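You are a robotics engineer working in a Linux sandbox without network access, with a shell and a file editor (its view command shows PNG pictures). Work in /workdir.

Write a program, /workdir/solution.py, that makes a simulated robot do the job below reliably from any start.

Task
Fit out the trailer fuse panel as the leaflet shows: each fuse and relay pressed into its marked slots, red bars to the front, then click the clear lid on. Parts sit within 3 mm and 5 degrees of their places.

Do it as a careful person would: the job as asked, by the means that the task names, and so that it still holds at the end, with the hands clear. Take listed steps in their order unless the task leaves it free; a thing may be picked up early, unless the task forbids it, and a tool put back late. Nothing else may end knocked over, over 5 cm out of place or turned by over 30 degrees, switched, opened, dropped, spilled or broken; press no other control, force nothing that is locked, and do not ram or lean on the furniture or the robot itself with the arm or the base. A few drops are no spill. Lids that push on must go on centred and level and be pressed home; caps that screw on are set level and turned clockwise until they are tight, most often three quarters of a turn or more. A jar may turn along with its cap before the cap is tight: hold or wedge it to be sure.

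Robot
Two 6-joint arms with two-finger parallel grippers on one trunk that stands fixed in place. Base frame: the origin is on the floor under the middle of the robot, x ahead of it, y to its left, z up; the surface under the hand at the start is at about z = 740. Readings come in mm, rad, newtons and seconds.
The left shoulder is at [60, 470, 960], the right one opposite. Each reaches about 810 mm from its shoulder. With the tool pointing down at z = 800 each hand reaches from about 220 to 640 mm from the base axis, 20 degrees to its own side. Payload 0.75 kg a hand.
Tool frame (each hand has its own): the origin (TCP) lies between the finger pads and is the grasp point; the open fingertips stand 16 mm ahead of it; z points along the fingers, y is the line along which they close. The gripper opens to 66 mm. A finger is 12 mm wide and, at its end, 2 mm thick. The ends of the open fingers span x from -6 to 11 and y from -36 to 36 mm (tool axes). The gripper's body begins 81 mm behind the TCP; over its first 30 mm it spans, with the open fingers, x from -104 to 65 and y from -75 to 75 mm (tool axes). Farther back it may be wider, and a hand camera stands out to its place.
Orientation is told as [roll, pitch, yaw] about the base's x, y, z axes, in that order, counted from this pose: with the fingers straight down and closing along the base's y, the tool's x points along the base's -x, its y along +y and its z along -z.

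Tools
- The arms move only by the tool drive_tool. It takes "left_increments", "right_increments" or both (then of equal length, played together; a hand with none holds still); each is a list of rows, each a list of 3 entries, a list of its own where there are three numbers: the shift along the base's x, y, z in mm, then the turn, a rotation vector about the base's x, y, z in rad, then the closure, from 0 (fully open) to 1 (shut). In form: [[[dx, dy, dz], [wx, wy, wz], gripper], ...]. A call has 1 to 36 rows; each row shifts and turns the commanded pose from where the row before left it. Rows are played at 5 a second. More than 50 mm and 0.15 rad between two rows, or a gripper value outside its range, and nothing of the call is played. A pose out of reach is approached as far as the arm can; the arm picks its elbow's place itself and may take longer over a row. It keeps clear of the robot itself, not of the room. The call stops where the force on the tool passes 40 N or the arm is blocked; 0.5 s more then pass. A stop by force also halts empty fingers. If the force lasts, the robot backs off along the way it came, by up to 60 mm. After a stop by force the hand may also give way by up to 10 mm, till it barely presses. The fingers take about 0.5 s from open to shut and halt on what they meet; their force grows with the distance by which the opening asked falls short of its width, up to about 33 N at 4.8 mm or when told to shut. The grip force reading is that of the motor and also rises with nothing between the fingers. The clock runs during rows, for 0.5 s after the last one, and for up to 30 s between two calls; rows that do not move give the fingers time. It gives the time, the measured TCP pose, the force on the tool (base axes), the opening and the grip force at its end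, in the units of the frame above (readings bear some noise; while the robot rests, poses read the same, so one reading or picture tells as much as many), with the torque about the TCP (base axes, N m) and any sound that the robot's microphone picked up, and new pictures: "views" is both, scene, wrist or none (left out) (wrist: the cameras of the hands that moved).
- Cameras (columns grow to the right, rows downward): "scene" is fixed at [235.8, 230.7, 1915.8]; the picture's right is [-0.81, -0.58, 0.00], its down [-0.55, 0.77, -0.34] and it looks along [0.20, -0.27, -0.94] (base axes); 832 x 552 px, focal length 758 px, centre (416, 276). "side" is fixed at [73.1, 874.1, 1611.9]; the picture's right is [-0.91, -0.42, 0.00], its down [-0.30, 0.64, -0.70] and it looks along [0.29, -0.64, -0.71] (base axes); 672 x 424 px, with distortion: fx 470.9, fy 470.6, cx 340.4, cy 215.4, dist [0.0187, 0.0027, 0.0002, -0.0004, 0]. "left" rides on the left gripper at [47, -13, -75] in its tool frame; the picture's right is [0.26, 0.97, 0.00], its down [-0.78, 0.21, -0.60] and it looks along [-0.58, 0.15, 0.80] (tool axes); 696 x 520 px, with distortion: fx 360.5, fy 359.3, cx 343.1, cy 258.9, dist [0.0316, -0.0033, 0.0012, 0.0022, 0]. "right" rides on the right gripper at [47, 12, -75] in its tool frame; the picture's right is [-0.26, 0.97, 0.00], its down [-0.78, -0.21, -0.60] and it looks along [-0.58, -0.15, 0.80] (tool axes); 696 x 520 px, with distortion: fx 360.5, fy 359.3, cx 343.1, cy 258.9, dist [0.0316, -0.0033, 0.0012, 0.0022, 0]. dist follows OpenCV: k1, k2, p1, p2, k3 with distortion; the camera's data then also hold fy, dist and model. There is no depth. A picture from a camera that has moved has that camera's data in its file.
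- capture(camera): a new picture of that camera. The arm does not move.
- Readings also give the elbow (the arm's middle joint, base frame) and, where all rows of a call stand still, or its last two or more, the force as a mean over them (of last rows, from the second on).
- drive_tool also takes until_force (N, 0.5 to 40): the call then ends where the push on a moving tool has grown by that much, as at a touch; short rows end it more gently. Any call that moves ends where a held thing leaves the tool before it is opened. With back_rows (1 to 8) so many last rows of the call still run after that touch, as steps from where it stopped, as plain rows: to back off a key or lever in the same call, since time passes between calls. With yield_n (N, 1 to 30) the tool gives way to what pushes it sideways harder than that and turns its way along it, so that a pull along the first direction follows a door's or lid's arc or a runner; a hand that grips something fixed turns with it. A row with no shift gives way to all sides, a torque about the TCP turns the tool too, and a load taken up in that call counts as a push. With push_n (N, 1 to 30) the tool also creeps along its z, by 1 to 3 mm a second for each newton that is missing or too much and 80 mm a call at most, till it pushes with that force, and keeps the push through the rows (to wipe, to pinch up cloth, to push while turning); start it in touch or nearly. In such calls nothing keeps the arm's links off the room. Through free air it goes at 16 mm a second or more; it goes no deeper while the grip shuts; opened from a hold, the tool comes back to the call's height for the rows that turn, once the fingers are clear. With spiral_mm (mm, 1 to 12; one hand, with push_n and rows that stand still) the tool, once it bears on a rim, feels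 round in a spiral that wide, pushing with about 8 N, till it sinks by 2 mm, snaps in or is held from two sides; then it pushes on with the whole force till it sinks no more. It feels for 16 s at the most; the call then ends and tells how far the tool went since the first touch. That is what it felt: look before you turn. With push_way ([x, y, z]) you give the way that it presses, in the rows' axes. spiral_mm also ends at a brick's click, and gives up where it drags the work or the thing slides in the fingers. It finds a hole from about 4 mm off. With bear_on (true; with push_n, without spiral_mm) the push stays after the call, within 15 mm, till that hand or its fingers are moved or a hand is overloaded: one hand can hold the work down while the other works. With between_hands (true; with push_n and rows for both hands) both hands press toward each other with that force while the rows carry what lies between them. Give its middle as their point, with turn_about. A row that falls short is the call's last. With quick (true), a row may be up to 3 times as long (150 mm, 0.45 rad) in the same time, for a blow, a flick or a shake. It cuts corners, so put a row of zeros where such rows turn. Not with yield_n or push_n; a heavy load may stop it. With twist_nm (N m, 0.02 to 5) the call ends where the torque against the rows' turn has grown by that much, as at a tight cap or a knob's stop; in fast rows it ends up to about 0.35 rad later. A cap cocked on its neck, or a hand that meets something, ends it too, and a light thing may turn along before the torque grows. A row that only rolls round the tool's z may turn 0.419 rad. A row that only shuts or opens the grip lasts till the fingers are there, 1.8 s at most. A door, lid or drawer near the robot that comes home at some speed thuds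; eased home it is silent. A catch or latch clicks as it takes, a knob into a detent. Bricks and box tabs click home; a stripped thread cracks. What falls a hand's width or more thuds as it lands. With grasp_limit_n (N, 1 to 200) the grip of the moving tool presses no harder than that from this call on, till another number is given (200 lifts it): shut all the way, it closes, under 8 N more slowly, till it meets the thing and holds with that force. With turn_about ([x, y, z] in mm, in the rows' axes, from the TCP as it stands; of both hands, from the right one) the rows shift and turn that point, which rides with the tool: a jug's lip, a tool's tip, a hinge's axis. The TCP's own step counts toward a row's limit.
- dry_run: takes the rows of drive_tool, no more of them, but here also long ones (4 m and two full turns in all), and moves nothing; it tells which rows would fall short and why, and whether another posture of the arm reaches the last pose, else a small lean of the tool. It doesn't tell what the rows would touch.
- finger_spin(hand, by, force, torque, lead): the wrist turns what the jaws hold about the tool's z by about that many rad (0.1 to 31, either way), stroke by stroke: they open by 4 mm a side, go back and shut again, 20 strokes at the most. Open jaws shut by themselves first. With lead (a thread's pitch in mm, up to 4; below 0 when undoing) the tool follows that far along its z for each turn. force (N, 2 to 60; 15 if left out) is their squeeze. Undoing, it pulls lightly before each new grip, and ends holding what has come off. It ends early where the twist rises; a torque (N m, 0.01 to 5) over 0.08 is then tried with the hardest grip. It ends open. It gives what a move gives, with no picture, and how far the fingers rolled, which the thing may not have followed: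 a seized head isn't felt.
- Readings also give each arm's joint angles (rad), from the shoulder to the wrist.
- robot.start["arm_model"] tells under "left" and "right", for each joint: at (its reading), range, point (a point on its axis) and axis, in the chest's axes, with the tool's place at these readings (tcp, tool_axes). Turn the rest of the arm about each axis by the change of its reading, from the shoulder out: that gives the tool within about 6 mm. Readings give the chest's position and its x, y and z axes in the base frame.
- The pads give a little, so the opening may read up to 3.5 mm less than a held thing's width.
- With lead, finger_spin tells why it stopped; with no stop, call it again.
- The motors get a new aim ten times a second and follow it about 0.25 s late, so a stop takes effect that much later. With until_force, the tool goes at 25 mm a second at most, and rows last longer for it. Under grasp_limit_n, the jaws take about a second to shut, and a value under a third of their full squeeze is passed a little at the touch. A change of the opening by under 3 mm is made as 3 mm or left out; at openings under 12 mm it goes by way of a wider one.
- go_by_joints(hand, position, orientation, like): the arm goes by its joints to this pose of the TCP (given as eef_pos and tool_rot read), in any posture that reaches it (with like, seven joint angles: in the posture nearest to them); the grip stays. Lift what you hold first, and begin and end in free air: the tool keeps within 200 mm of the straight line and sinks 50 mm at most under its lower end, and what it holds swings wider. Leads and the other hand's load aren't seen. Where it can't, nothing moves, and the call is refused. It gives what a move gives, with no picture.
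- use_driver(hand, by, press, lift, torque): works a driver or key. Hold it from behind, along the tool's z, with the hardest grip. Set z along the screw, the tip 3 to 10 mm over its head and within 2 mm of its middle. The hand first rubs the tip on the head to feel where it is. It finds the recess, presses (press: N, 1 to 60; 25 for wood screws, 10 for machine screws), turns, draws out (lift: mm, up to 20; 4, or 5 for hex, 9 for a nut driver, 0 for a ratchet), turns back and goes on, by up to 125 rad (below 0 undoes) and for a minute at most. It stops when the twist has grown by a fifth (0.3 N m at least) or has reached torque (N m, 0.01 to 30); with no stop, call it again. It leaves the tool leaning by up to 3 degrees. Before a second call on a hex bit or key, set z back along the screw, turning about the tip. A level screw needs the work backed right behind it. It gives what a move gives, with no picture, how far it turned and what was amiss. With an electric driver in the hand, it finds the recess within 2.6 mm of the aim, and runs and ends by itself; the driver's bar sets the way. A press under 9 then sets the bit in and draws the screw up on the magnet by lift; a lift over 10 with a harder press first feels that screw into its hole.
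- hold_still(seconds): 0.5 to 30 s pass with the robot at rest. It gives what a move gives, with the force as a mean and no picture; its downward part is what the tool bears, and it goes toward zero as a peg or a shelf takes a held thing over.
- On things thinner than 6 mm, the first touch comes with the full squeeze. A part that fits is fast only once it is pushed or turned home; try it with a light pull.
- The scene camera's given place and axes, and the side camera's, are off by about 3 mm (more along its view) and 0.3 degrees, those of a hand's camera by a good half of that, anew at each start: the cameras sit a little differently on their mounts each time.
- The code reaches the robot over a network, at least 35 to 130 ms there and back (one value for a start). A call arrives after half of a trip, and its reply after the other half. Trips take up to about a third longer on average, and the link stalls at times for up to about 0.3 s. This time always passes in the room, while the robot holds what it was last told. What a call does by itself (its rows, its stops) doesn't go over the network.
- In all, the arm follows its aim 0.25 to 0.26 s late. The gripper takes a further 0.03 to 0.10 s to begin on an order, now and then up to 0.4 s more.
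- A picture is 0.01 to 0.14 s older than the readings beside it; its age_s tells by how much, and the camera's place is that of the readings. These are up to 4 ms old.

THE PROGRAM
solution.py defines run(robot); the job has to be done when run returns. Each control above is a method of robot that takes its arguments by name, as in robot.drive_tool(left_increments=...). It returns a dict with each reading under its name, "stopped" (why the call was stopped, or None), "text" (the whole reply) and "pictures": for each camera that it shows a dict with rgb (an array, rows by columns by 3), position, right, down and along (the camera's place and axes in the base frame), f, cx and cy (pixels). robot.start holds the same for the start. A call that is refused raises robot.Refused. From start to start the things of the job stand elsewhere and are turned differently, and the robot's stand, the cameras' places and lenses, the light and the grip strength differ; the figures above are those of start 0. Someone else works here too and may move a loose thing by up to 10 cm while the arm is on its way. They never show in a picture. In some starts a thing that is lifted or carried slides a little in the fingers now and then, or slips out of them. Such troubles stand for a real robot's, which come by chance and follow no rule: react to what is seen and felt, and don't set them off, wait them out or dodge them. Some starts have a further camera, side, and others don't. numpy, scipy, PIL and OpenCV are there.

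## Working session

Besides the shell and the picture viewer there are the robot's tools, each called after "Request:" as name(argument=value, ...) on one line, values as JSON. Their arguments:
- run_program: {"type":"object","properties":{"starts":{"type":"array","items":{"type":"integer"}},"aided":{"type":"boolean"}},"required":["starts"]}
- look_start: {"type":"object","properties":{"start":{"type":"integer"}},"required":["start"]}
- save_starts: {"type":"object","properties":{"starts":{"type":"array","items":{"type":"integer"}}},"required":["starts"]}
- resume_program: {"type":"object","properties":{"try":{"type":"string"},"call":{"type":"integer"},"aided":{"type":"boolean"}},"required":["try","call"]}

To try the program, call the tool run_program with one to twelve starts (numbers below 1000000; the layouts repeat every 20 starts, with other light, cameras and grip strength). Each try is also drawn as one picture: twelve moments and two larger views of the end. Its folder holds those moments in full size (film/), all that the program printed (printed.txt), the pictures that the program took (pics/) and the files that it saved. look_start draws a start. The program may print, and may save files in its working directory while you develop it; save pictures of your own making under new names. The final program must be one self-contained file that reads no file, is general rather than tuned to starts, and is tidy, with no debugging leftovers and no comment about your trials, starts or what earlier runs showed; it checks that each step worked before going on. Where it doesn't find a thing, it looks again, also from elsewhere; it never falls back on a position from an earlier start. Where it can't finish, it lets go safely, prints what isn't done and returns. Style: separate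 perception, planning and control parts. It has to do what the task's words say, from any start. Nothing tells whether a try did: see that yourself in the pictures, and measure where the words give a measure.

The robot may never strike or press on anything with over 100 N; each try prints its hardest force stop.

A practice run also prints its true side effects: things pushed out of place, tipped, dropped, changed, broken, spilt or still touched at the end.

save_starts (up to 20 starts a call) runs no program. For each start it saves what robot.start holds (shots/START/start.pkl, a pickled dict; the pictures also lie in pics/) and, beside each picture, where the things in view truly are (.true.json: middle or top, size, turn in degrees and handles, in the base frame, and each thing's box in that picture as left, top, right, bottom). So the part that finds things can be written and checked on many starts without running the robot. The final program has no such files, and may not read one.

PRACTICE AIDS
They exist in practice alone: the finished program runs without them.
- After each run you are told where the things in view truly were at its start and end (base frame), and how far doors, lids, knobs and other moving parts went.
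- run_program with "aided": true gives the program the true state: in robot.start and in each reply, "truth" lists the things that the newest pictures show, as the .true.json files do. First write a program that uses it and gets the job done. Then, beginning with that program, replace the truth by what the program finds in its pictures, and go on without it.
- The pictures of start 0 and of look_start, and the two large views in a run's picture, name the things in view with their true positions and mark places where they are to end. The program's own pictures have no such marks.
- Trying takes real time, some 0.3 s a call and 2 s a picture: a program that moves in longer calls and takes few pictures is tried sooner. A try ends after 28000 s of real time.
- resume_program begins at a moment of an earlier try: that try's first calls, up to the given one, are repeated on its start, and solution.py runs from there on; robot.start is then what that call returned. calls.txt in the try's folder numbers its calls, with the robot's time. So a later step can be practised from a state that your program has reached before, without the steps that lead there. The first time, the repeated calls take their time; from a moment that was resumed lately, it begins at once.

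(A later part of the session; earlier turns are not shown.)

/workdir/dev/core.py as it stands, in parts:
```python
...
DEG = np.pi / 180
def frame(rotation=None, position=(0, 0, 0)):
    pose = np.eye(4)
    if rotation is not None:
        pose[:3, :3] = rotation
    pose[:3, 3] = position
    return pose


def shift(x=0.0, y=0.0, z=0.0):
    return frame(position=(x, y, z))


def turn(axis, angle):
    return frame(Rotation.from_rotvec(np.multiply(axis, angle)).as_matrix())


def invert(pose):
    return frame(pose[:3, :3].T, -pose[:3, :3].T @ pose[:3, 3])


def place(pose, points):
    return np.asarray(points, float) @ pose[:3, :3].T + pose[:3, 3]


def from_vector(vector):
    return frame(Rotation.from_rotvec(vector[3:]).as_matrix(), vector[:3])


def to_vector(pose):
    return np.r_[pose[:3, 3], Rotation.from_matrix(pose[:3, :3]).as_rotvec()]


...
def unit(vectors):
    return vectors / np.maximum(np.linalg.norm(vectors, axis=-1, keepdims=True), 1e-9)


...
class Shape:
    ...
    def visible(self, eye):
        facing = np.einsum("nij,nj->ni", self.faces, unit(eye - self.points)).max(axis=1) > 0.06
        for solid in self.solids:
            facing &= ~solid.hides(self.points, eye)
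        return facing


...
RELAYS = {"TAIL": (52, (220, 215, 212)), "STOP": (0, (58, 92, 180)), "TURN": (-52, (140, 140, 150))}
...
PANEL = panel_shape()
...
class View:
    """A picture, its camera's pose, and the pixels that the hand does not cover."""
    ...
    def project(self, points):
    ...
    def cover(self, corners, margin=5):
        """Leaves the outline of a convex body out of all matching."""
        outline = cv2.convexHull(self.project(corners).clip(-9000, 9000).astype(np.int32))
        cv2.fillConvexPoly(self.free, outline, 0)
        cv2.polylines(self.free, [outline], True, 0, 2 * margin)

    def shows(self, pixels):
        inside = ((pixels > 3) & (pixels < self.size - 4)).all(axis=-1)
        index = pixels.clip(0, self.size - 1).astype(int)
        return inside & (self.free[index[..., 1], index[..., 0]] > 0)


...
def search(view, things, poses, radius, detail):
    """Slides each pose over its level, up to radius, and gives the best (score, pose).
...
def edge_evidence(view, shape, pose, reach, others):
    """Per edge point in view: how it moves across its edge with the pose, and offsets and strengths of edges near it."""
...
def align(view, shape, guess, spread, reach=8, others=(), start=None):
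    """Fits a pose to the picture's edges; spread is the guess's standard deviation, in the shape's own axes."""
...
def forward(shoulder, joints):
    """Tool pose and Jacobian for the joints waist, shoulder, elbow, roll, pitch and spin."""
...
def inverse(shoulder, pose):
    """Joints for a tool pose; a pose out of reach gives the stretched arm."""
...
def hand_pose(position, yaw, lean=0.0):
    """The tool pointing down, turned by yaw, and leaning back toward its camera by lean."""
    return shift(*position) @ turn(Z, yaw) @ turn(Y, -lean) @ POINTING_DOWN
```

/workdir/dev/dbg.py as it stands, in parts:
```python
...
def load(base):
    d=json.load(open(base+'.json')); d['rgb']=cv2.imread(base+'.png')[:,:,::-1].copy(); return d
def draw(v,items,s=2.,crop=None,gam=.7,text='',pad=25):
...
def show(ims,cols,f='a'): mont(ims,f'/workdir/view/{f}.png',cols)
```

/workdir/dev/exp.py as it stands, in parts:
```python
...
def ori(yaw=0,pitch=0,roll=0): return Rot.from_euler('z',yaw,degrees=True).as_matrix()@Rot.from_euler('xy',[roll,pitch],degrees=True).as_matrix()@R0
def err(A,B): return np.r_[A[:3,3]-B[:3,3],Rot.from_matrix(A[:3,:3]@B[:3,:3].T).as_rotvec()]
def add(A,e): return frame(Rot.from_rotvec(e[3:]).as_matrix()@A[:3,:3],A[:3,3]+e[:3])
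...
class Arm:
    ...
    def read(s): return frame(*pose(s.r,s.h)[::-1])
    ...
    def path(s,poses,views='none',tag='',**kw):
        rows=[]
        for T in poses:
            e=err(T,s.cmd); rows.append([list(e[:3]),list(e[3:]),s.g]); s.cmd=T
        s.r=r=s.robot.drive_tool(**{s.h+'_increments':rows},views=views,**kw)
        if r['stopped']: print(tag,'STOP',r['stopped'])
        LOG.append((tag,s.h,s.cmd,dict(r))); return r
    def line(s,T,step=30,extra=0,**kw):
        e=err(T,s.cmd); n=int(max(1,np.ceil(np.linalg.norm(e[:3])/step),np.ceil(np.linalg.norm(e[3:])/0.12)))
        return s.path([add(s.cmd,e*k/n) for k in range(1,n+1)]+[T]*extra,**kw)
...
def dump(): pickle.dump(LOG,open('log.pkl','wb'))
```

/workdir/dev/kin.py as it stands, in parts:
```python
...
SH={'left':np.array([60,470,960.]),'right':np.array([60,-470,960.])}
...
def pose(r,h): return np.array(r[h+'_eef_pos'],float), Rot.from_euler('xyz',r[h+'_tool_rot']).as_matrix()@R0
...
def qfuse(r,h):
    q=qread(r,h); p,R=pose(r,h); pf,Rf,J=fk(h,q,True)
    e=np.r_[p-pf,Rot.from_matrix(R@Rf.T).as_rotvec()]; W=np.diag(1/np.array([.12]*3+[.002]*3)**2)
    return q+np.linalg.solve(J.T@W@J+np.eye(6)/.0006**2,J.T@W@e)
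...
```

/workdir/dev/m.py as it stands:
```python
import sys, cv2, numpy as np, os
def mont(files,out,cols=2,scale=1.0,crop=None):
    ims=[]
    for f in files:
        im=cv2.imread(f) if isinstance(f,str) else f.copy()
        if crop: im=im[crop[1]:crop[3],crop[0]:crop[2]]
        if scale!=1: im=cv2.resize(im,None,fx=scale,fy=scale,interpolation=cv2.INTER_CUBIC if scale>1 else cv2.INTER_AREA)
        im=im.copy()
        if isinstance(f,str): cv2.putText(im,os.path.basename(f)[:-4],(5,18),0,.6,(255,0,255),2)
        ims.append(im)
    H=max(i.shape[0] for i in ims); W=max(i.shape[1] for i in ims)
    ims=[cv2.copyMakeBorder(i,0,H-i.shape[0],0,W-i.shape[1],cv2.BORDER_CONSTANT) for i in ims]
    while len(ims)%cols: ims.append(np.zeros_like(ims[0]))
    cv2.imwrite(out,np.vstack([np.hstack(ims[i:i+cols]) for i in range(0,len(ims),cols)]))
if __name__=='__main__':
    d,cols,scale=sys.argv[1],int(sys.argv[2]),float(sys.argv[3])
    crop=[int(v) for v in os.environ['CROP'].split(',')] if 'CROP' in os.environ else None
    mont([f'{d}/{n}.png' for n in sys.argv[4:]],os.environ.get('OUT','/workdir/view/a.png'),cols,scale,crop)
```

Request:
run_program(starts=[3,16,14], aided=true)

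```text
start 3: the program ran to its end; ended at 60 s after 32 calls; force stops 0; side effects: none; picture: runs/010_start3/film.png
truly, at the start (base frame, mm): plug-in relay middle [440.0, -211.0, 767.0], turned -13.0 degrees; plug-in relay middle [503.0, -225.0, 767.0], turned -103.0 degrees; plug-in relay middle [378.0, -197.0, 767.0], turned 167.0 degrees; maxi fuse middle [466.0, 222.0, 765.0], turned -61.0 degrees; maxi fuse middle [385.0, 178.0, 765.0], turned -61.0 degrees; maxi fuse middle [507.0, 244.0, 765.0], turned -61.0 degrees; maxi fuse middle [426.0, 200.0, 765.0], turned -61.0 degrees; clear panel lid middle [297.0, 2.0, 770.0], turned -99.0 degrees; wooden fuse block middle [446.0, 211.0, 750.0], turned -61.0 degrees; banded short socket middle [360.0, 385.0, 759.0], turned -61.0 degrees; wooden relay block middle [440.0, -211.0, 750.0], turned -103.0 degrees; banded short socket middle [435.0, 380.0, 759.0], turned -77.0 degrees; banded deep socket middle [520.0, 380.0, 778.0], turned -109.0 degrees; banded short socket middle [370.0, 450.0, 759.0], turned -135.0 degrees; banded short socket middle [445.0, 445.0, 759.0], turned -93.0 degrees; fuse panel leaflet middle [682.0, -89.0, 873.0], turned -83.0 degrees
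truly, at the end (base frame, mm): plug-in relay middle [440.0, -211.0, 767.0], turned -13.0 degrees; plug-in relay middle [503.0, -225.0, 767.0], turned -103.0 degrees; plug-in relay middle [378.0, -197.0, 767.0], turned 167.0 degrees; maxi fuse middle [466.0, 222.0, 765.0], turned -61.0 degrees; maxi fuse middle [385.0, 178.0, 765.0], turned -61.0 degrees; maxi fuse middle [507.0, 244.0, 765.0], turned -61.0 degrees; maxi fuse middle [426.0, 200.0, 765.0], turned -61.0 degrees; clear panel lid middle [297.0, 2.0, 770.0], turned -99.0 degrees; banded short socket middle [360.0, 385.0, 759.0], turned -61.0 degrees; banded short socket middle [435.0, 380.0, 759.0], turned -77.0 degrees; banded short socket middle [445.0, 445.0, 759.0], turned -93.0 degrees; banded deep socket middle [520.0, 380.0, 778.0], turned -109.0 degrees; banded deep socket middle [530.0, 450.0, 778.0], turned -125.0 degrees; wooden fuse block middle [446.0, 211.0, 750.0], turned -61.0 degrees; wooden relay block middle [440.0, -211.0, 750.0], turned -103.0 degrees; socket holder middle [460.0, 670.0, 753.0], turned -90.0 degrees
3 [449. -33. 770.]

start 16: the program ran to its end; ended at 62 s after 32 calls; force stops 0; side effects: none; picture: runs/010_start16/film.png
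truly, at the start (base frame, mm): plug-in relay middle [402.0, -210.0, 767.0], turned 22.0 degrees; plug-in relay middle [461.0, -187.0, 767.0], turned -68.0 degrees; plug-in relay middle [342.0, -234.0, 767.0], turned -158.0 degrees; maxi fuse middle [395.0, 270.0, 765.0], turned -85.0 degrees; maxi fuse middle [303.0, 262.0, 765.0], turned -85.0 degrees; maxi fuse middle [440.0, 274.0, 765.0], turned -85.0 degrees; maxi fuse middle [349.0, 266.0, 765.0], turned -85.0 degrees; clear panel lid middle [265.0, -9.0, 770.0], turned -72.0 degrees; wooden relay block middle [402.0, -210.0, 750.0], turned -68.0 degrees; wooden fuse block middle [372.0, 268.0, 750.0], turned -85.0 degrees
truly, at the end (base frame, mm): plug-in relay middle [402.0, -210.0, 767.0], turned 22.0 degrees; plug-in relay middle [461.0, -187.0, 767.0], turned -68.0 degrees; plug-in relay middle [342.0, -234.0, 767.0], turned -158.0 degrees; maxi fuse middle [395.0, 270.0, 765.0], turned -85.0 degrees; maxi fuse middle [303.0, 262.0, 765.0], turned -85.0 degrees; maxi fuse middle [440.0, 274.0, 765.0], turned -85.0 degrees; maxi fuse middle [349.0, 266.0, 765.0], turned -85.0 degrees; clear panel lid middle [265.0, -9.0, 770.0], turned -72.0 degrees; banded short socket middle [310.0, 435.0, 759.0], turned -61.0 degrees; banded short socket middle [385.0, 430.0, 759.0], turned -77.0 degrees; banded short socket middle [320.0, 500.0, 759.0], turned -135.0 degrees; banded short socket middle [395.0, 495.0, 759.0], turned -93.0 degrees; banded deep socket middle [470.0, 430.0, 778.0], turned -109.0 degrees; wooden fuse block middle [372.0, 268.0, 750.0], turned -85.0 degrees; banded deep socket middle [480.0, 500.0, 778.0], turned -125.0 degrees; wooden relay block middle [402.0, -210.0, 750.0], turned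 -68.0 degrees
16 [399.  23. 770.]

start 14: the program ran to its end; ended at 58 s after 32 calls; force stops 0; side effects: none; picture: runs/010_start14/film.png
truly, at the start (base frame, mm): plug-in relay middle [472.0, -384.0, 767.0], turned -9.0 degrees; plug-in relay middle [535.0, -395.0, 767.0], turned -99.0 degrees; plug-in relay middle [409.0, -374.0, 767.0], turned 171.0 degrees; maxi fuse middle [517.0, 14.0, 765.0], turned -108.0 degrees; maxi fuse middle [429.0, 42.0, 765.0], turned -108.0 degrees; maxi fuse middle [561.0, 0.0, 765.0], turned -108.0 degrees; maxi fuse middle [473.0, 28.0, 765.0], turned -108.0 degrees; clear panel lid middle [360.0, -214.0, 770.0], turned -76.0 degrees; wooden fuse block middle [495.0, 21.0, 750.0], turned -108.0 degrees; banded short socket middle [410.0, 235.0, 759.0], turned -61.0 degrees; banded short socket middle [485.0, 230.0, 759.0], turned -77.0 degrees; banded short socket middle [420.0, 300.0, 759.0], turned -135.0 degrees; banded deep socket middle [570.0, 230.0, 778.0], turned -109.0 degrees; banded short socket middle [495.0, 295.0, 759.0], turned -93.0 degrees; banded deep socket middle [580.0, 300.0, 778.0], turned -125.0 degrees; wooden relay block middle [472.0, -384.0, 750.0], turned -99.0 degrees
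truly, at the end (base frame, mm): plug-in relay middle [472.0, -384.0, 767.0], turned -9.0 degrees; plug-in relay middle [535.0, -395.0, 767.0], turned -99.0 degrees; plug-in relay middle [409.0, -374.0, 767.0], turned 171.0 degrees; maxi fuse middle [517.0, 14.0, 765.0], turned -108.0 degrees; maxi fuse middle [429.0, 42.0, 765.0], turned -108.0 degrees; maxi fuse middle [561.0, 0.0, 765.0], turned -108.0 degrees; maxi fuse middle [473.0, 28.0, 765.0], turned -108.0 degrees; clear panel lid middle [360.0, -214.0, 770.0], turned -76.0 degrees; banded short socket middle [420.0, 300.0, 759.0], turned -135.0 degrees; wooden relay block middle [472.0, -384.0, 750.0], turned -99.0 degrees; banded short socket middle [410.0, 235.0, 759.0], turned -61.0 degrees; banded short socket middle [495.0, 295.0, 759.0], turned -93.0 degrees; socket holder middle [510.0, 520.0, 753.0], turned -90.0 degrees; banded short socket middle [485.0, 230.0, 759.0], turned -77.0 degrees; banded deep socket middle [580.0, 300.0, 778.0], turned -125.0 degrees; banded deep socket middle [570.0, 230.0, 778.0], turned -109.0 degrees
14 [ 501. -181.  770.]
```

```bash
cd /workdir; cat >> dev/dbg.py <<'EOF'
import kin
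FINGER_=np.array([(-6,0,16),(11,0,16),(-6,2,16),(11,2,16),(-26,0,-50),(26,0,-50),(-26,27,-45),(26,27,-45),(-26,0,-66),(26,0,-66),(-26,27,-66),(26,27,-66)],float)
def mount_of(s,h):
    st=pickle.load(open(f'/workdir/shots/{s}/start.pkl','rb')); return invert(frame(*kin.pose(st,h)[::-1]))@View(st['pictures'][h]).pose
def wview(r,h,M,pose=None):
    v=View(r['pictures'][h],pose); tool=v.pose@invert(M)
    for sg in (1,-1): v.cover(place(tool,(FINGER_+[0,r[h+'_width']/2+1,0])*[1,sg,1]))
    return v
D6=np.array([1,1,1,1/DEG,1/DEG,1/DEG])
EOF
cat > dev/t16.py <<'EOF'
from dbg import *
out={}; ims=[]
for s,c in ((3,(450,-30)),(16,(400,20)),(14,(500,-180))):
    P=shift(*c,770)@turn(Z,-90*DEG); out[s]=[]
    for tag,h,cmd,r in pickle.load(open(f'runs/010_start{s}/log.pkl','rb')):
        if tag!='view': continue
        M=mount_of(s,h); v=wview(r,h,M)
        sc,p=search(v,[(PANEL,np.eye(4))],[P@turn(Z,a*DEG) for a in (-6,-3,0,3,6)],30,.7)
        m=align(v,PANEL,p,[6,6,8,.06,.06,.04],14); print(s,h[0],'%.2f'%sc,to_vector(invert(P)@m.pose)*D6,'%.2f'%m.share,m.count,np.sqrt(np.diag(m.covariance))*D6)
        if m.share>.8 and m.count>100: out[s].append((h,kin.qfuse(r,h),kin.qfuse(r,h)-inverse(kin.SH[h],cmd),invert(v.pose)@m.pose,m.covariance,M))
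        else: ims.append(draw(v,[(PANEL,m.pose)],.9))
pickle.dump(out,open('dev/cal.pkl','wb'))
if ims: show(ims[:9],3)
EOF
python3 dev/t16.py
```

```text
3 l 0.68 [-1.56 -2.86  0.79 -1.79 -0.65  2.71] 0.99 386 [0.13 0.08 0.33 0.33 0.25 0.1 ]
3 l 0.76 [-3.94 -0.1   0.74 -2.06 -0.82  2.99] 0.97 465 [0.19 0.11 0.24 0.19 0.15 0.09]
3 l 0.74 [-4.78 -0.8  -0.92 -1.97 -0.93  3.04] 0.98 453 [0.11 0.14 0.18 0.17 0.13 0.11]
3 l 0.77 [-0.41 -2.82  0.43 -1.39 -0.73  2.62] 0.99 438 [0.08 0.1  0.29 0.35 0.26 0.09]
3 l 0.77 [-1.11 -2.45  0.03 -1.52 -0.9   2.83] 1.00 428 [0.09 0.11 0.25 0.27 0.22 0.1 ]
3 l 0.80 [-1.41 -3.31 -0.93 -1.44 -0.83  2.75] 0.98 473 [0.08 0.16 0.29 0.3  0.24 0.11]
3 l 0.78 [-0.75 -2.15 -0.13 -1.44 -0.94  2.83] 1.00 420 [0.07 0.1  0.2  0.24 0.23 0.1 ]
3 l 0.77 [-4.7  -1.2  -2.59 -1.49 -1.24  2.97] 0.96 474 [0.13 0.31 0.31 0.21 0.18 0.15]
3 l 0.83 [-2.65 -2.61 -2.4  -1.39 -1.24  2.87] 0.98 478 [0.07 0.18 0.2  0.19 0.16 0.11]
3 l 0.85 [-1.29 -3.55 -1.91 -1.32 -1.08  2.75] 0.99 475 [0.08 0.18 0.27 0.25 0.22 0.12]
3 l 0.85 [-1.94 -2.13 -3.7  -1.04 -1.39  2.57] 1.00 477 [0.06 0.14 0.12 0.14 0.1  0.09]
3 l 0.83 [-1.55 -2.47 -2.18 -0.99 -0.84  2.59] 0.97 414 [0.08 0.24 0.33 0.28 0.26 0.16]
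3 r 0.77 [-2.35 -7.92  0.52 -1.91  1.89 -0.97] 0.99 448 [0.07 0.09 0.21 0.27 0.2  0.09]
3 r 0.76 [-2.42 -8.85  0.21 -1.92  1.89 -0.89] 0.99 417 [0.08 0.1  0.25 0.32 0.24 0.11]
3 r 0.77 [ 0.87 -9.32 -4.6  -2.12  1.64 -1.12] 0.99 420 [0.1  0.15 0.2  0.18 0.16 0.13]
3 r 0.69 [-1.09 -6.78  3.55 -1.84  2.04 -0.84] 0.99 454 [0.08 0.06 0.22 0.38 0.3  0.07]
3 r 0.76 [ 0.27 -7.07  1.52 -1.78  1.88 -1.25] 0.99 490 [0.07 0.11 0.22 0.28 0.23 0.09]
3 r 0.71 [ 7.29 -3.56 -1.21 -1.68  1.56 -2.17] 0.98 453 [0.06 0.16 0.12 0.13 0.1  0.1 ]
3 r 0.78 [ 4.03 -6.54 -0.88 -1.76  1.63 -1.85] 0.96 474 [0.08 0.25 0.27 0.24 0.19 0.14]
3 r 0.77 [ 3.48 -3.67  2.21 -1.69  1.8  -1.9 ] 1.00 424 [0.06 0.11 0.16 0.19 0.15 0.08]
3 r 0.80 [ 2.37 -2.08  3.79 -1.59  1.87 -1.88] 0.99 394 [0.11 0.13 0.26 0.27 0.18 0.09]
3 r 0.73 [ 1.49 -0.04  5.44 -1.44  1.95 -1.91] 0.98 428 [0.18 0.09 0.3  0.27 0.21 0.09]
3 r 0.64 [ 1.56 -1.14  4.17 -1.62  1.98 -1.55] 1.00 415 [0.07 0.04 0.16 0.25 0.16 0.06]
3 r 0.68 [ 1.59 -1.34  3.15 -1.79  1.95 -1.44] 1.00 415 [0.06 0.05 0.16 0.25 0.16 0.06]
16 l 0.68 [ 6.9  -4.67  3.8  -1.35 -2.8   0.75] 0.97 483 [0.12 0.07 0.29 0.36 0.24 0.07]
16 l 0.76 [ 5.45 -2.05  4.51 -1.09 -2.58  1.41] 0.98 462 [0.13 0.08 0.28 0.29 0.22 0.08]
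16 l 0.76 [ 0.09  3.75  6.15 -0.5  -2.04  2.27] 0.96 478 [0.24 0.13 0.27 0.2  0.16 0.08]
16 l 0.78 [ 6.03 -4.04  3.06 -1.34 -2.42  1.08] 0.98 422 [0.11 0.13 0.31 0.29 0.25 0.11]
16 l 0.76 [ 1.23 -7.21 -1.96 -1.95 -1.82  1.13] 0.95 471 [0.14 0.31 0.32 0.21 0.18 0.15]
16 l 0.76 [ 4.92 -3.92  0.77 -1.63 -2.43  0.79] 1.00 421 [0.06 0.08 0.15 0.21 0.19 0.08]
16 l 0.81 [ 5.12 -5.24 -1.81 -1.88 -2.34  0.55] 0.99 435 [0.07 0.13 0.22 0.27 0.21 0.1 ]
16 l 0.80 [ 3.87 -3.86 -1.31 -1.83 -2.32  0.77] 0.99 420 [0.06 0.11 0.15 0.22 0.15 0.09]
16 l 0.79 [ 7.31 -5.07 -1.82 -1.87 -2.45 -0.04] 0.98 451 [0.1  0.12 0.32 0.35 0.27 0.1 ]
16 l 0.79 [ 4.2  -3.9  -1.98 -2.04 -2.34  0.3 ] 1.00 404 [0.06 0.07 0.16 0.23 0.17 0.09]
16 l 0.76 [ 5.91 -3.93 -0.26 -1.78 -2.5   0.44] 0.98 361 [0.12 0.08 0.41 0.38 0.33 0.09]
16 l 0.75 [ 5.84 -3.54 -0.7  -1.97 -2.52 -0.1 ] 0.98 342 [0.17 0.06 0.4  0.34 0.29 0.09]
16 r 0.80 [ 3.04  3.32  0.11 -0.05 -1.19  0.91] 0.97 412 [0.1  0.18 0.24 0.25 0.2  0.15]
16 r 0.79 [ 3.06  3.03 -0.44 -0.06 -1.15  0.95] 0.96 441 [0.09 0.18 0.27 0.27 0.22 0.13]
16 r 0.77 [ 2.67  2.8  -1.57 -0.23 -1.08  1.09] 0.99 443 [0.08 0.1  0.24 0.36 0.26 0.09]
16 r 0.78 [ 1.47  2.77 -0.51  0.18 -1.37  1.03] 0.95 396 [0.06 0.15 0.12 0.15 0.11 0.11]
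16 r 0.80 [ 1.89  3.26 -0.94  0.32 -1.16  1.13] 0.93 459 [0.09 0.24 0.31 0.3  0.24 0.15]
16 r 0.81 [ 1.82  3.17 -1.14  0.33 -1.34  1.08] 0.92 446 [0.09 0.25 0.28 0.27 0.21 0.15]
16 r 0.82 [ 1.92  2.54 -1.58  0.19 -1.33  1.13] 0.96 458 [0.09 0.19 0.26 0.25 0.22 0.13]
16 r 0.78 [ 1.25  2.84 -1.61  0.2  -1.09  1.15] 0.98 446 [0.09 0.16 0.32 0.4  0.32 0.13]
16 r 0.82 [ 1.55  2.55 -1.18  0.3  -1.5   1.06] 0.96 461 [0.09 0.17 0.19 0.18 0.14 0.11]
16 r 0.81 [ 0.78  1.52 -1.91  0.47 -1.31  1.2 ] 0.93 459 [0.18 0.25 0.36 0.26 0.22 0.14]
16 r 0.77 [ 0.97  1.2  -1.99  0.16 -1.21  1.24] 0.97 412 [0.14 0.11 0.29 0.29 0.21 0.1 ]
16 r 0.73 [-0.25 -0.31 -1.94  0.51 -0.77  1.25] 0.91 346 [0.18 0.05 0.16 0.17 0.12 0.07]
14 l 0.66 [-3.01  1.82 16.01 -4.39 -4.76  4.69] 0.95 473 [0.39 0.18 0.36 0.21 0.18 0.1 ]
14 l 0.65 [-3.29  1.52 15.66 -4.39 -4.71  4.68] 0.96 475 [0.4  0.19 0.38 0.21 0.18 0.11]
14 l 0.68 [-0.86 -0.36 16.38 -4.4  -4.82  4.13] 0.97 483 [0.33 0.14 0.33 0.21 0.17 0.09]
14 l 0.66 [-1.56  0.66 16.29 -4.37 -4.84  4.29] 0.97 482 [0.35 0.15 0.33 0.2  0.17 0.09]
14 l 0.68 [-0.76 -2.29 14.62 -4.35 -4.94  4.05] 0.97 470 [0.32 0.19 0.35 0.21 0.17 0.1 ]
14 l 0.67 [-1.82 -1.12 14.33 -4.31 -4.93  4.3 ] 0.96 465 [0.35 0.21 0.35 0.21 0.17 0.11]
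14 l 0.66 [-2.91 -1.71 12.57 -4.39 -4.91  4.35] 0.97 470 [0.31 0.23 0.33 0.19 0.17 0.12]
14 l 0.66 [-3.74 -4.2   9.48 -4.63 -4.87  4.25] 0.98 488 [0.23 0.24 0.29 0.18 0.16 0.12]
14 l 0.71 [-0.31 -3.58 13.51 -4.37 -5.01  4.01] 0.97 453 [0.31 0.22 0.37 0.23 0.18 0.11]
14 l 0.68 [-2.78 -1.   13.63 -4.34 -5.06  4.49] 0.97 444 [0.35 0.24 0.36 0.21 0.17 0.11]
14 l 0.71 [-1.58 -2.98 12.63 -4.43 -5.2   4.19] 0.99 423 [0.28 0.23 0.33 0.21 0.16 0.11]
14 l 0.70 [-0.   -6.53  9.17 -4.42 -5.15  3.68] 0.98 432 [0.21 0.24 0.3  0.19 0.17 0.13]
14 r 0.68 [ 6.05  1.68 -1.1  -0.11 -1.53 -0.9 ] 0.98 443 [0.11 0.05 0.23 0.3  0.19 0.06]
14 r 0.71 [ 5.67  1.38 -2.09 -0.36 -1.53 -0.68] 0.98 435 [0.08 0.05 0.21 0.32 0.2  0.06]
14 r 0.69 [ 5.69  3.04 -0.47  0.06 -1.45 -0.77] 0.98 451 [0.09 0.07 0.19 0.24 0.16 0.07]
14 r 0.69 [ 5.7   5.71  2.98  0.81 -1.13 -0.91] 0.97 445 [0.18 0.19 0.3  0.22 0.19 0.12]
14 r 0.73 [ 3.83  5.45  3.56  0.87 -1.02 -0.92] 0.97 462 [0.2  0.16 0.25 0.18 0.15 0.1 ]
14 r 0.77 [ 3.36  2.83 -2.65 -0.55 -1.61 -0.61] 1.00 400 [0.06 0.05 0.15 0.29 0.18 0.07]
14 r 0.78 [ 5.02  5.17  0.63  0.3  -1.28 -0.78] 0.97 455 [0.11 0.23 0.33 0.27 0.23 0.14]
14 r 0.79 [ 1.51  4.23 -1.33 -0.23 -1.29 -0.56] 0.98 417 [0.06 0.11 0.15 0.18 0.16 0.09]
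14 r 0.83 [ 2.18  3.01 -2.05 -0.36 -1.48 -0.58] 0.99 489 [0.08 0.15 0.25 0.27 0.23 0.11]
14 r 0.77 [-5.66 -4.34 -2.87 -1.44 -0.79  0.58] 0.97 412 [0.22 0.09 0.22 0.18 0.15 0.09]
14 r 0.77 [ 1.19  0.2  -3.59 -0.59 -1.9  -0.49] 0.98 477 [0.1  0.07 0.28 0.32 0.24 0.07]
14 r 0.67 [-1.89 -3.   -3.75 -1.09 -1.63 -0.01] 0.99 453 [0.14 0.04 0.17 0.19 0.13 0.06]
```

```bash
cd /workdir; cat > dev/t17.py <<'EOF'
from dbg import *
from scipy.optimize import least_squares
D=pickle.load(open('dev/cal.pkl','rb'))
def grav(q):
    T,J=forward(np.zeros(3),q); c=J[:3]+np.cross(J[3:].T,-100*T[:3,2]).T
    g=-c[2]; return g/np.array([1,500,300,100,100,1])
for mode in ('off','off+grav','off+play','off+grav+play','off+gain'):
  print(mode)
  for s,c in ((3,(450,-30)),(16,(400,20)),(14,(500,-180))):
    obs=D[s]
    def res(x,raw=False):
        P=shift(c[0]+x[0],c[1]+x[1],770+x[3])@turn(Z,-90*DEG+x[2]); R=[]
        for h,q,lag,CP,cov,M in obs:
            y=x[4:34] if h=='left' else x[34:]
            qq=q+y[:6]
            if 'grav' in mode: qq=qq+y[12:18]*grav(q)
            if 'play' in mode: qq=qq+y[18:24]*np.tanh((lag-np.mean([o[2] for o in obs if o[0]==h],0))/.004)
            if 'gain' in mode: qq=qq+y[24:30]*q
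            e=to_vector(invert(P)@forward(kin.SH[h],qq)[0]@M@from_vector(y[6:12])@CP)
            R.append(e*D6 if raw else np.linalg.solve(np.linalg.cholesky(cov*.3+np.diag([.3]*3+[.002]*3)**2),e))
        if raw: return np.array(R)
        sg=np.r_[[.04]*6,1.2,1.2,2,[.004]*3,[.03]*6,[.01]*6,[.02]*6]
        return np.r_[np.ravel(R),x/np.r_[5,5,.01,1,sg,sg]]
    x=least_squares(res,np.zeros(64),x_scale='jac').x; R=res(x,True)
    print(s,'panel',x[:4]*[1,1,57,1],'rms',R.std(0),'max',np.abs(R).max(0))
    for y in (x[4:34],x[34:]): print('    ',np.round(y[:6]*1e3),y[6:12]*D6,*[np.round(y[a:a+6]*1e3) for a in (12,18,24) if np.abs(y[a:a+6]).max()>1e-5])
EOF
python3 dev/t17.py
```

```text
off
3 panel [-2.03 -1.99 -0.07  0.65] rms [0.14 0.11 0.16 0.08 0.05 0.05] max [0.3  0.23 0.4  0.17 0.12 0.09]
     [-15.  -0.  -5.  22.  -1.  32.] [1.33 0.15 2.76 0.02 0.16 0.09]
     [ 14.   0.   2. -44.   5.   2.] [ 2.18  0.06  2.4  -0.14  0.03 -0.06]
16 panel [-1.66  3.78  0.22  1.19] rms [0.2  0.18 0.19 0.11 0.07 0.05] max [0.5  0.36 0.36 0.23 0.16 0.12]
     [-10.   1.  -2.  48.  24. -12.] [ 0.93 -0.51 -0.31 -0.16 -0.03 -0.07]
     [ 5.  0. -5. 10. -5. 20.] [-0.22 -0.85 -1.85 -0.26  0.1   0.09]
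14 panel [0.32 5.39 0.28 0.89] rms [0.1  0.12 0.17 0.06 0.04 0.05] max [0.2  0.28 0.42 0.16 0.09 0.13]
     [-18.  13. -11.  81.  25.  52.] [-1.6   0.61  4.33 -0.07  0.19  0.24]
     [  2.  -5.   3.  24. -18. -23.] [-1.36 -1.23 -2.61 -0.26  0.01  0.05]
off+grav
3 panel [-1.55 -2.03 -0.09  0.44] rms [0.13 0.12 0.17 0.08 0.05 0.05] max [0.3  0.21 0.4  0.17 0.12 0.08]
     [-14.   4. -13.  22.  -1.  33.] [1.28 0.21 2.9  0.   0.15 0.08] [-0. -3.  7.  2.  1.  0.]
     [ 13.   3.   7. -44.   5.   1.] [ 2.18  0.11  2.36 -0.12  0.03 -0.06] [ 0. -1. -6. -1.  1.  0.]
16 panel [-1.15  3.2   0.19  0.68] rms [0.2  0.16 0.16 0.1  0.07 0.05] max [0.45 0.34 0.43 0.22 0.14 0.12]
     [-10.  11. -10.  47.  24. -11.] [ 0.87 -0.48 -0.44 -0.18 -0.03 -0.07] [-0. -6.  4.  0.  0.  0.]
     [ 4.  3. -7. 10. -5. 20.] [-0.26 -1.12 -1.59 -0.29  0.12  0.12] [ 0. -3.  4.  3. -3.  0.]
14 panel [0.84 5.73 0.3  0.47] rms [0.1  0.13 0.15 0.06 0.05 0.05] max [0.21 0.3  0.4  0.15 0.1  0.11]
     [-17.  17. -15.  82.  19.  51.] [-1.64  0.39  3.83  0.05  0.15  0.2 ] [-0. -1.  0. -7. 10.  0.]
     [  2.   3.   2.  24. -18. -23.] [-1.31 -1.32 -2.48 -0.28  0.01  0.04] [-0. -5. -2.  0.  3.  0.]
off+play
3 panel [-2.   -2.08 -0.08  0.38] rms [0.14 0.11 0.15 0.08 0.06 0.04] max [0.32 0.29 0.33 0.18 0.12 0.07]
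     [-15.   0.  -5.  22.  -2.  32.] [1.26 0.13 2.8  0.   0.15 0.09] [-0. -0. -0. -0. -1.  1.]
     [ 13.   0.   3. -44.   4.   2.] [ 2.28  0.05  2.42 -0.16  0.05 -0.04] [ 0.  0.  0. -0. -0.  0.]
16 panel [-1.4   3.69  0.21  1.07] rms [0.17 0.18 0.17 0.11 0.07 0.05] max [0.4  0.32 0.36 0.23 0.15 0.1 ]
     [-10.   3.  -4.  47.  24. -11.] [ 1.05 -0.66 -0.36 -0.16 -0.02 -0.06] [-0.  0. -0.  1.  0.  1.]
     [ 5.  1. -6. 10. -5. 21.] [-0.23 -0.9  -1.88 -0.23  0.12  0.11] [-0.  0. -0.  0. -0. -1.]
14 panel [0.45 5.46 0.27 0.75] rms [0.08 0.12 0.17 0.06 0.04 0.05] max [0.18 0.27 0.4  0.12 0.11 0.11]
     [-18.  14. -12.  81.  26.  51.] [-1.6   0.45  4.35 -0.06  0.16  0.22] [-0. -0. -0. -0. -0.  1.]
     [  2.  -5.   3.  24. -18. -23.] [-1.28 -1.24 -2.57 -0.28  0.04  0.06] [-0. -0. -0. -0. -1. -0.]
off+grav+play
3 panel [-1.67 -2.04 -0.09  0.28] rms [0.13 0.11 0.15 0.07 0.05 0.03] max [0.29 0.28 0.35 0.17 0.11 0.07]
     [-15.   3. -11.  22.  -2.  33.] [ 1.25  0.19  2.83 -0.01  0.14  0.08] [-0. -2.  5.  1.  1. -0.] [-0. -0. -0. -0. -1.  1.]
     [ 13.   2.   8. -44.   4.   2.] [ 2.27  0.11  2.42 -0.15  0.05 -0.04] [-0. -1. -7. -1.  1. -0.] [ 0.  0.  0. -1. -0.  0.]
16 panel [-1.17  3.16  0.2   0.54] rms [0.17 0.16 0.15 0.11 0.07 0.05] max [0.4  0.29 0.32 0.24 0.15 0.09]
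     [-10.  11. -13.  47.  24. -11.] [ 0.89 -0.54 -0.45 -0.2  -0.04 -0.07] [ 0. -5.  7. -0.  0.  0.] [-0.  0. -0. -0. -0.  1.]
     [ 4.  2. -6.  9. -6. 20.] [-0.27 -1.21 -1.53 -0.28  0.14  0.13] [-0. -3.  3.  4. -1.  0.] [ 0.  0.  0.  0. -0. -0.]
14 panel [0.88 5.73 0.27 0.39] rms [0.09 0.13 0.14 0.05 0.05 0.04] max [0.18 0.31 0.35 0.11 0.12 0.1 ]
     [-17.  20. -15.  82.  17.  52.] [-1.54  0.33  3.85  0.05  0.16  0.21] [-0. -3. -1. -7. 15.  0.] [-0. -0.  0. -0.  0.  0.]
     [  2.   3.   1.  24. -18. -23.] [-1.2  -1.3  -2.43 -0.3   0.04  0.06] [-0. -6. -0.  0.  1. -0.] [-0. -0. -0. -1. -1. -0.]
off+gain
3 panel [-1.36 -1.42 -0.06  0.08] rms [0.13 0.1  0.16 0.07 0.05 0.04] max [0.26 0.19 0.41 0.14 0.13 0.08]
     [-17.   4.  -2.  23.  -1.  33.] [1.49 0.27 2.35 0.01 0.15 0.08] [-4. -3. -2. -1. -2.  1.]
     [ 19.   9.  -1. -44.   5.   1.] [ 2.1   0.75  1.38 -0.11  0.03 -0.06] [-6. -3. -2.  2. -1. -0.]
16 panel [-0.65  2.94  0.18  0.53] rms [0.19 0.16 0.17 0.1  0.07 0.05] max [0.37 0.34 0.52 0.22 0.14 0.12]
     [-13.   9. -11.  48.  22. -11.] [ 0.94 -0.3  -0.8  -0.17 -0.04 -0.07] [-4. -2.  2.  0.  2. -0.]
     [ 5.  2. -4. 10. -6. 19.] [-0.39 -1.06 -1.84 -0.29  0.13  0.13] [-3. -2. -1. -2.  1. -0.]
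14 panel [1.67 5.9  0.3  0.12] rms [0.08 0.12 0.14 0.05 0.04 0.04] max [0.18 0.3  0.39 0.13 0.09 0.1 ]
     [-20.  19. -25.  81.  32.  53.] [-1.55  0.36  3.46  0.07  0.15  0.2 ] [-4.  2.  3.  3. -5. -3.]
     [  4.   3.  -5.  24. -18. -24.] [-1.35 -0.96 -2.96 -0.27  0.01  0.04] [-3. -2.  1.  1. -0. -0.]
```

```bash
cd /workdir; cat > dev/shapefit.py <<'EOF'
from dbg import *
from scipy.optimize import least_squares
def verts(shape): return np.vstack([np.vstack([s.corners]+[l for l,_ in s.marks]) for s in shape.solids])
def bary(shape):
    V=verts(shape); W=np.zeros((len(shape.points),len(V)))
    for n,(p,t) in enumerate(zip(shape.points,shape.along)):
        d=V-p; s=d@t; on=np.linalg.norm(d-s[:,None]*t,axis=1)<1e-4
        a=np.flatnonzero(on&(s<0)); b=np.flatnonzero(on&(s>0)); a=a[s[a].argmax()]; b=b[s[b].argmin()]
        W[n,a]=s[b]/(s[b]-s[a]); W[n,b]=1-W[n,a]
    return W
def shapefit(make,q,free,obs,rounds=4,width=1.):
    """obs: dicts view, guess, spread, pose, arg"""
    q=dict(q)
    for it in range(rounds):
        data=[]
        for o in obs:
            sh=make(o.get('arg'),q); m=align(o['view'],sh,o['guess'],o['spread'],o.get('reach',8) if it==0 else 4,start=o.get('pose')); o['pose']=m.pose; o['m']=m; o['shape']=sh; v=o['view']
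            seen=sh.visible(place(invert(m.pose),v.pose[:3,3]))&v.shows(v.project(place(m.pose,sh.points)))
            _,pos,w,px=edge_evidence(v,sh,m.pose,3,()); k=(w*np.exp(-.5*(pos/1.5)**2)).argmax(1); r=np.arange(len(k))
            al=unit(v.project(place(m.pose,sh.points[seen]+.3*sh.along[seen]))-px); ac=al[:,::-1]*(1,-1)
            data.append((bary(sh)[seen],px+ac*pos[r,k][:,None],ac,w[r,k]))
        names=list(free); n=len(names); cache={}
        def res(x):
            key=tuple(x[:n])
            if key not in cache: cache[key]=verts(make(obs[0].get('arg'),{**q,**dict(zip(names,x[:n]))}))
            V=cache[key]; R=[(x[:n]-[free[k][0] for k in names])/[free[k][1] for k in names]]
            for i,(o,(W,t,ac,w)) in enumerate(zip(obs,data)):
                T=o['pose']@from_vector(x[n+6*i:n+6*i+6]); e=((o['view'].project(place(T,W@V))-t)*ac).sum(1)
                R+=[np.sqrt(w)*e/np.sqrt(1+(e/width)**2),to_vector(invert(o['guess'])@T)/o['spread']]
            return np.concatenate(R)
        x=least_squares(res,np.r_[[q[k] for k in names],np.zeros(6*len(obs))],x_scale='jac',max_nfev=8,diff_step=None).x
        q.update(zip(names,x[:n]))
        for i,o in enumerate(obs): o['pose']=o['pose']@from_vector(x[n+6*i:n+6*i+6])
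        print({k:round(float(v),2) for k,v in q.items()},np.mean([o['m'].share for o in obs]))
    return q
EOF
cat > dev/t18.py <<'EOF'
from shapefit import *
CAL={'right':(np.array([14,0,2,-44,5,2])*1e-3,np.r_[2.18,.06,2.4,np.array([-.14,.03,-.06])*DEG]),'left':(np.array([-15,0,-5,22,-1,32])*1e-3,np.r_[1.33,.15,2.76,np.array([.02,.16,.09])*DEG])}
def cv(f):
    d=load(f); h=f.split('_')[-1]; M=mount_of(3,h); v=View(d); tool=v.pose@invert(M); q=inverse(kin.SH[h],tool)
    return View(d,forward(kin.SH[h],q+CAL[h][0])[0]@M@from_vector(CAL[h][1]))
def at(x,y,z,yaw): return shift(x-2,y-2,z+.6)@turn(Z,yaw*DEG)
if __name__=='__main__':
    B,G,Wh=RELAYS['STOP'][1],RELAYS['TURN'][1],RELAYS['TAIL'][1]
    S=at(503,-225,760,-103); T=at(440,-211,760,-13)
    L=[('007','002',B,S),('007','021',B,S),('003','021',B,S),('003','020',B,S),('003','019',B,S),('003','019',G,T),('003','018',G,T),('003','020',G,T),('009','059',B,at(484,-37,781,-80)),('009','057',B,at(483,-34,781,-89)),('007','048',B,at(477,-28,793,-90)),('009','053',B,at(477,-27,781,-90))]
    obs=[dict(view=cv(f'runs/{a}_start3/pics/{b}_right'),guess=g,spread=np.array([2,2,.7,.01,.01,.03]),arg=c,reach=12) for a,b,c,g in L]
    q=dict(w=28, b=1.2, h=26, z=2.6, rw=28, rh=3, bx=23, by=5, y=-9.6)
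    q=shapefit(relay_shape,q,{k:(v,1.) for k,v in q.items()},obs,6)
    for o in obs: print(to_vector(invert(o['guess'])@o['pose'])*D6)
    show([draw(o['view'],[(o['shape'],o['pose'])],480,'auto',.6,pad=12) for o in obs],4)
EOF
python3 dev/t18.py
```

```text
{'w': 27.39, 'b': 1.04, 'h': 25.87, 'z': 2.78, 'rw': 27.44, 'rh': 3.05, 'bx': 21.98, 'by': 5.14, 'y': -9.66} 0.6687258161899927
{'w': 27.34, 'b': 1.09, 'h': 25.88, 'z': 2.66, 'rw': 27.47, 'rh': 3.01, 'bx': 21.9, 'by': 5.17, 'y': -9.74} 0.7508337525544188
{'w': 27.35, 'b': 1.11, 'h': 25.86, 'z': 2.63, 'rw': 27.51, 'rh': 3.01, 'bx': 21.91, 'by': 5.17, 'y': -9.75} 0.7502482371410134
{'w': 27.36, 'b': 1.11, 'h': 25.86, 'z': 2.62, 'rw': 27.51, 'rh': 3.01, 'bx': 21.91, 'by': 5.17, 'y': -9.75} 0.7535554403668697
{'w': 27.36, 'b': 1.11, 'h': 25.86, 'z': 2.62, 'rw': 27.51, 'rh': 3.01, 'bx': 21.91, 'by': 5.17, 'y': -9.75} 0.7535253166877022
{'w': 27.36, 'b': 1.11, 'h': 25.86, 'z': 2.62, 'rw': 27.51, 'rh': 3.01, 'bx': 21.91, 'by': 5.17, 'y': -9.75} 0.7530634854674304
[-1.1   0.11 -0.84 -0.42  0.08  0.14]
[-1.11 -0.59  0.1  -0.41  0.14  0.22]
[-0.71 -0.04 -0.44 -0.5   0.09  0.29]
[-0.41 -0.68  0.54 -0.31  0.06 -0.12]
[-0.66 -0.52 -0.02 -0.3   0.43  0.29]
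[ 0.29  0.94 -0.57 -0.19 -0.4   0.4 ]
[ 0.17  0.75 -0.35 -0.13 -0.38  0.37]
[ 0.27  0.89  0.28 -0.13 -0.68  0.3 ]
[-0.73 -1.31  1.19 -0.34  0.39 -0.12]
[-1.12 -0.31  0.01 -0.47  0.16 -0.17]
[-0.43 -0.8   0.06  0.02  0.15 -0.68]
[-0.36 -0.32  0.51  0.13  0.39 -0.54]
```

View /workdir/view/a.png

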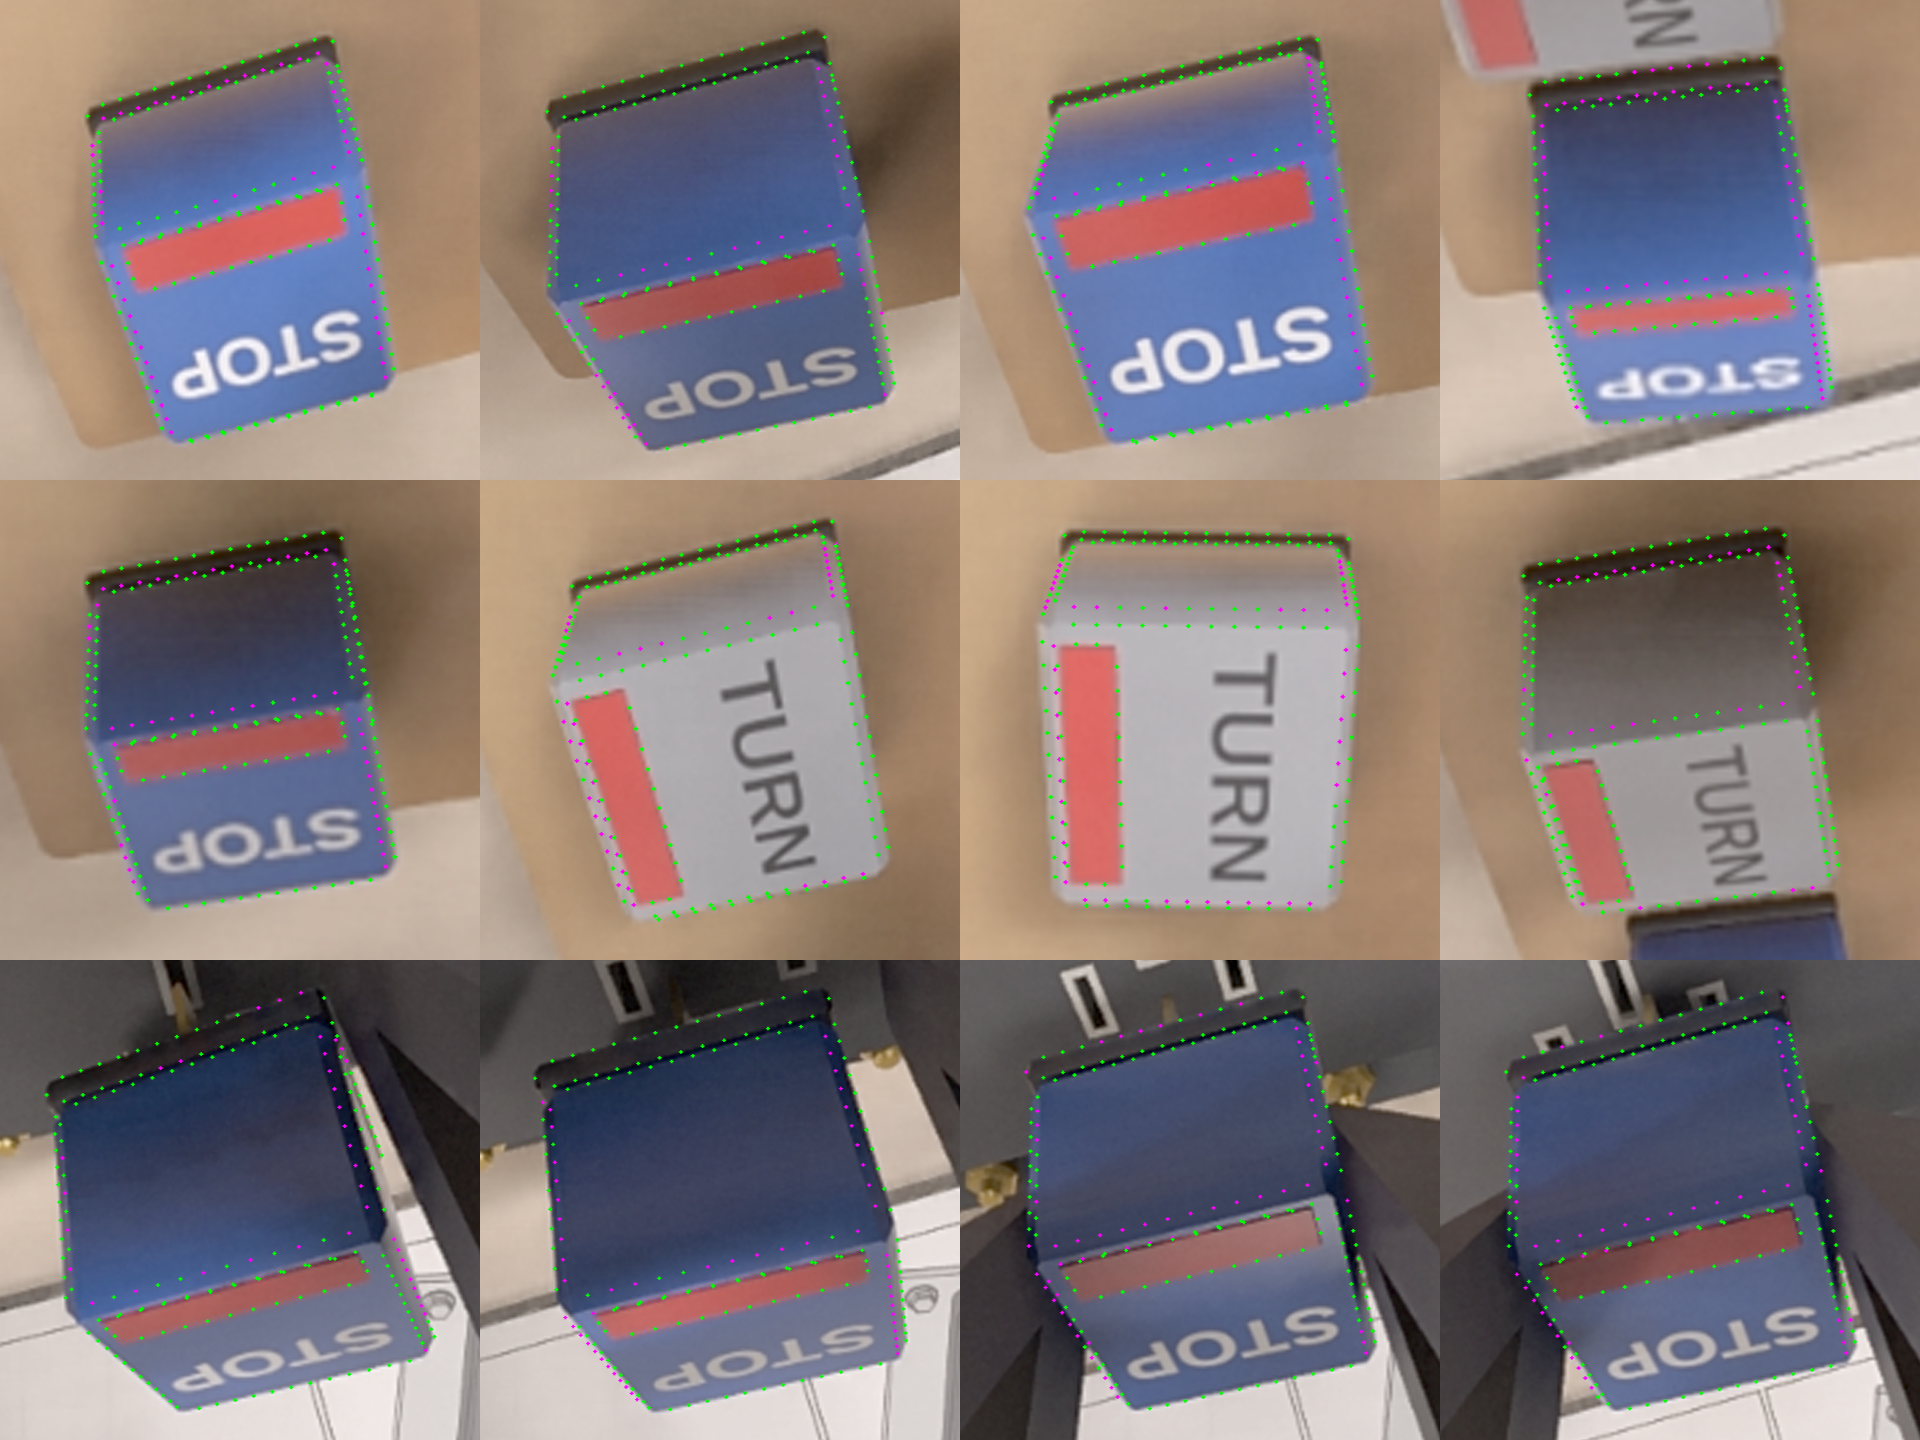

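```bash
cd /workdir; cat > solution.py <<'EOF'
import sys
sys.path.insert(0,'/workdir/dev')
from exp import *
import core
def run(robot):
    try: main(robot)
    finally: dump()
def main(robot):
    A={h:Arm(robot,h) for h in ('left','right')}
    park={'left':frame(ori(-30,0),[300,400,1000]),'right':frame(ori(30,0),[300,-400,1000])}
    for h in A: A[h].line(park[h])
    rng=np.random.default_rng(1)
    for h,sg in (('left',-1),('right',1)):
        a=A[h]; V=[]
        while len(V)<4:
            yaw=rng.choice([0,sg*90]); lean=rng.uniform(10,35)
            T=core.hand_pose([rng.uniform(400,480),rng.uniform(-90,60),840],yaw*core.DEG,lean*core.DEG)
            q=core.inverse(SH[h],T)
            if q[1]<1.12 and q[2]>.6 and q[4]>.35 and abs(q[5])<2.8 and abs(q[3])<1.5: V.append((yaw,T))
        V.sort(key=lambda v:v[0])
        for y,T in V:
            rad=core.unit((T[:3,3]-200*T[:3,2]-SH[h])*[1,1,0]); tan=np.cross([0,0,1],rad); B=np.array([rad,tan,[0,0,1]])
            print(h,y,core.inverse(SH[h],T))
            for var,lead in (('in',(5,5,14)),('out',(-5,5,14)),('in2',(8,-5,10))):
                L=np.array(lead)@B
                a.line(add(T,np.r_[2.5*L,0,0,0])); e=err(T,a.read()); 
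                a.line(add(a.cmd,np.r_[e[:3]+1.5*L,e[3:]]),extra=1)
                out=[]
                for i in range(14):
                    e=err(T,a.read()); c=B@e[:3]; out.append(c)
                    step=np.where(c*np.array(lead)<0,c*.5,0)
                    if i and (np.abs(step)<.12).all(): break
                    a.line(add(a.cmd,np.r_[step@B,0,0,0]),tag=var)
                out=np.array(out); print('  ',var,i,'rot',e[3:]*1e3,' | '.join('%.1f %.1f %.1f'%tuple(c) for c in out))
        a.line(add(T,[0,0,60,0,0,0])); a.line(park[h])
EOF
```

```text
(no output)
```

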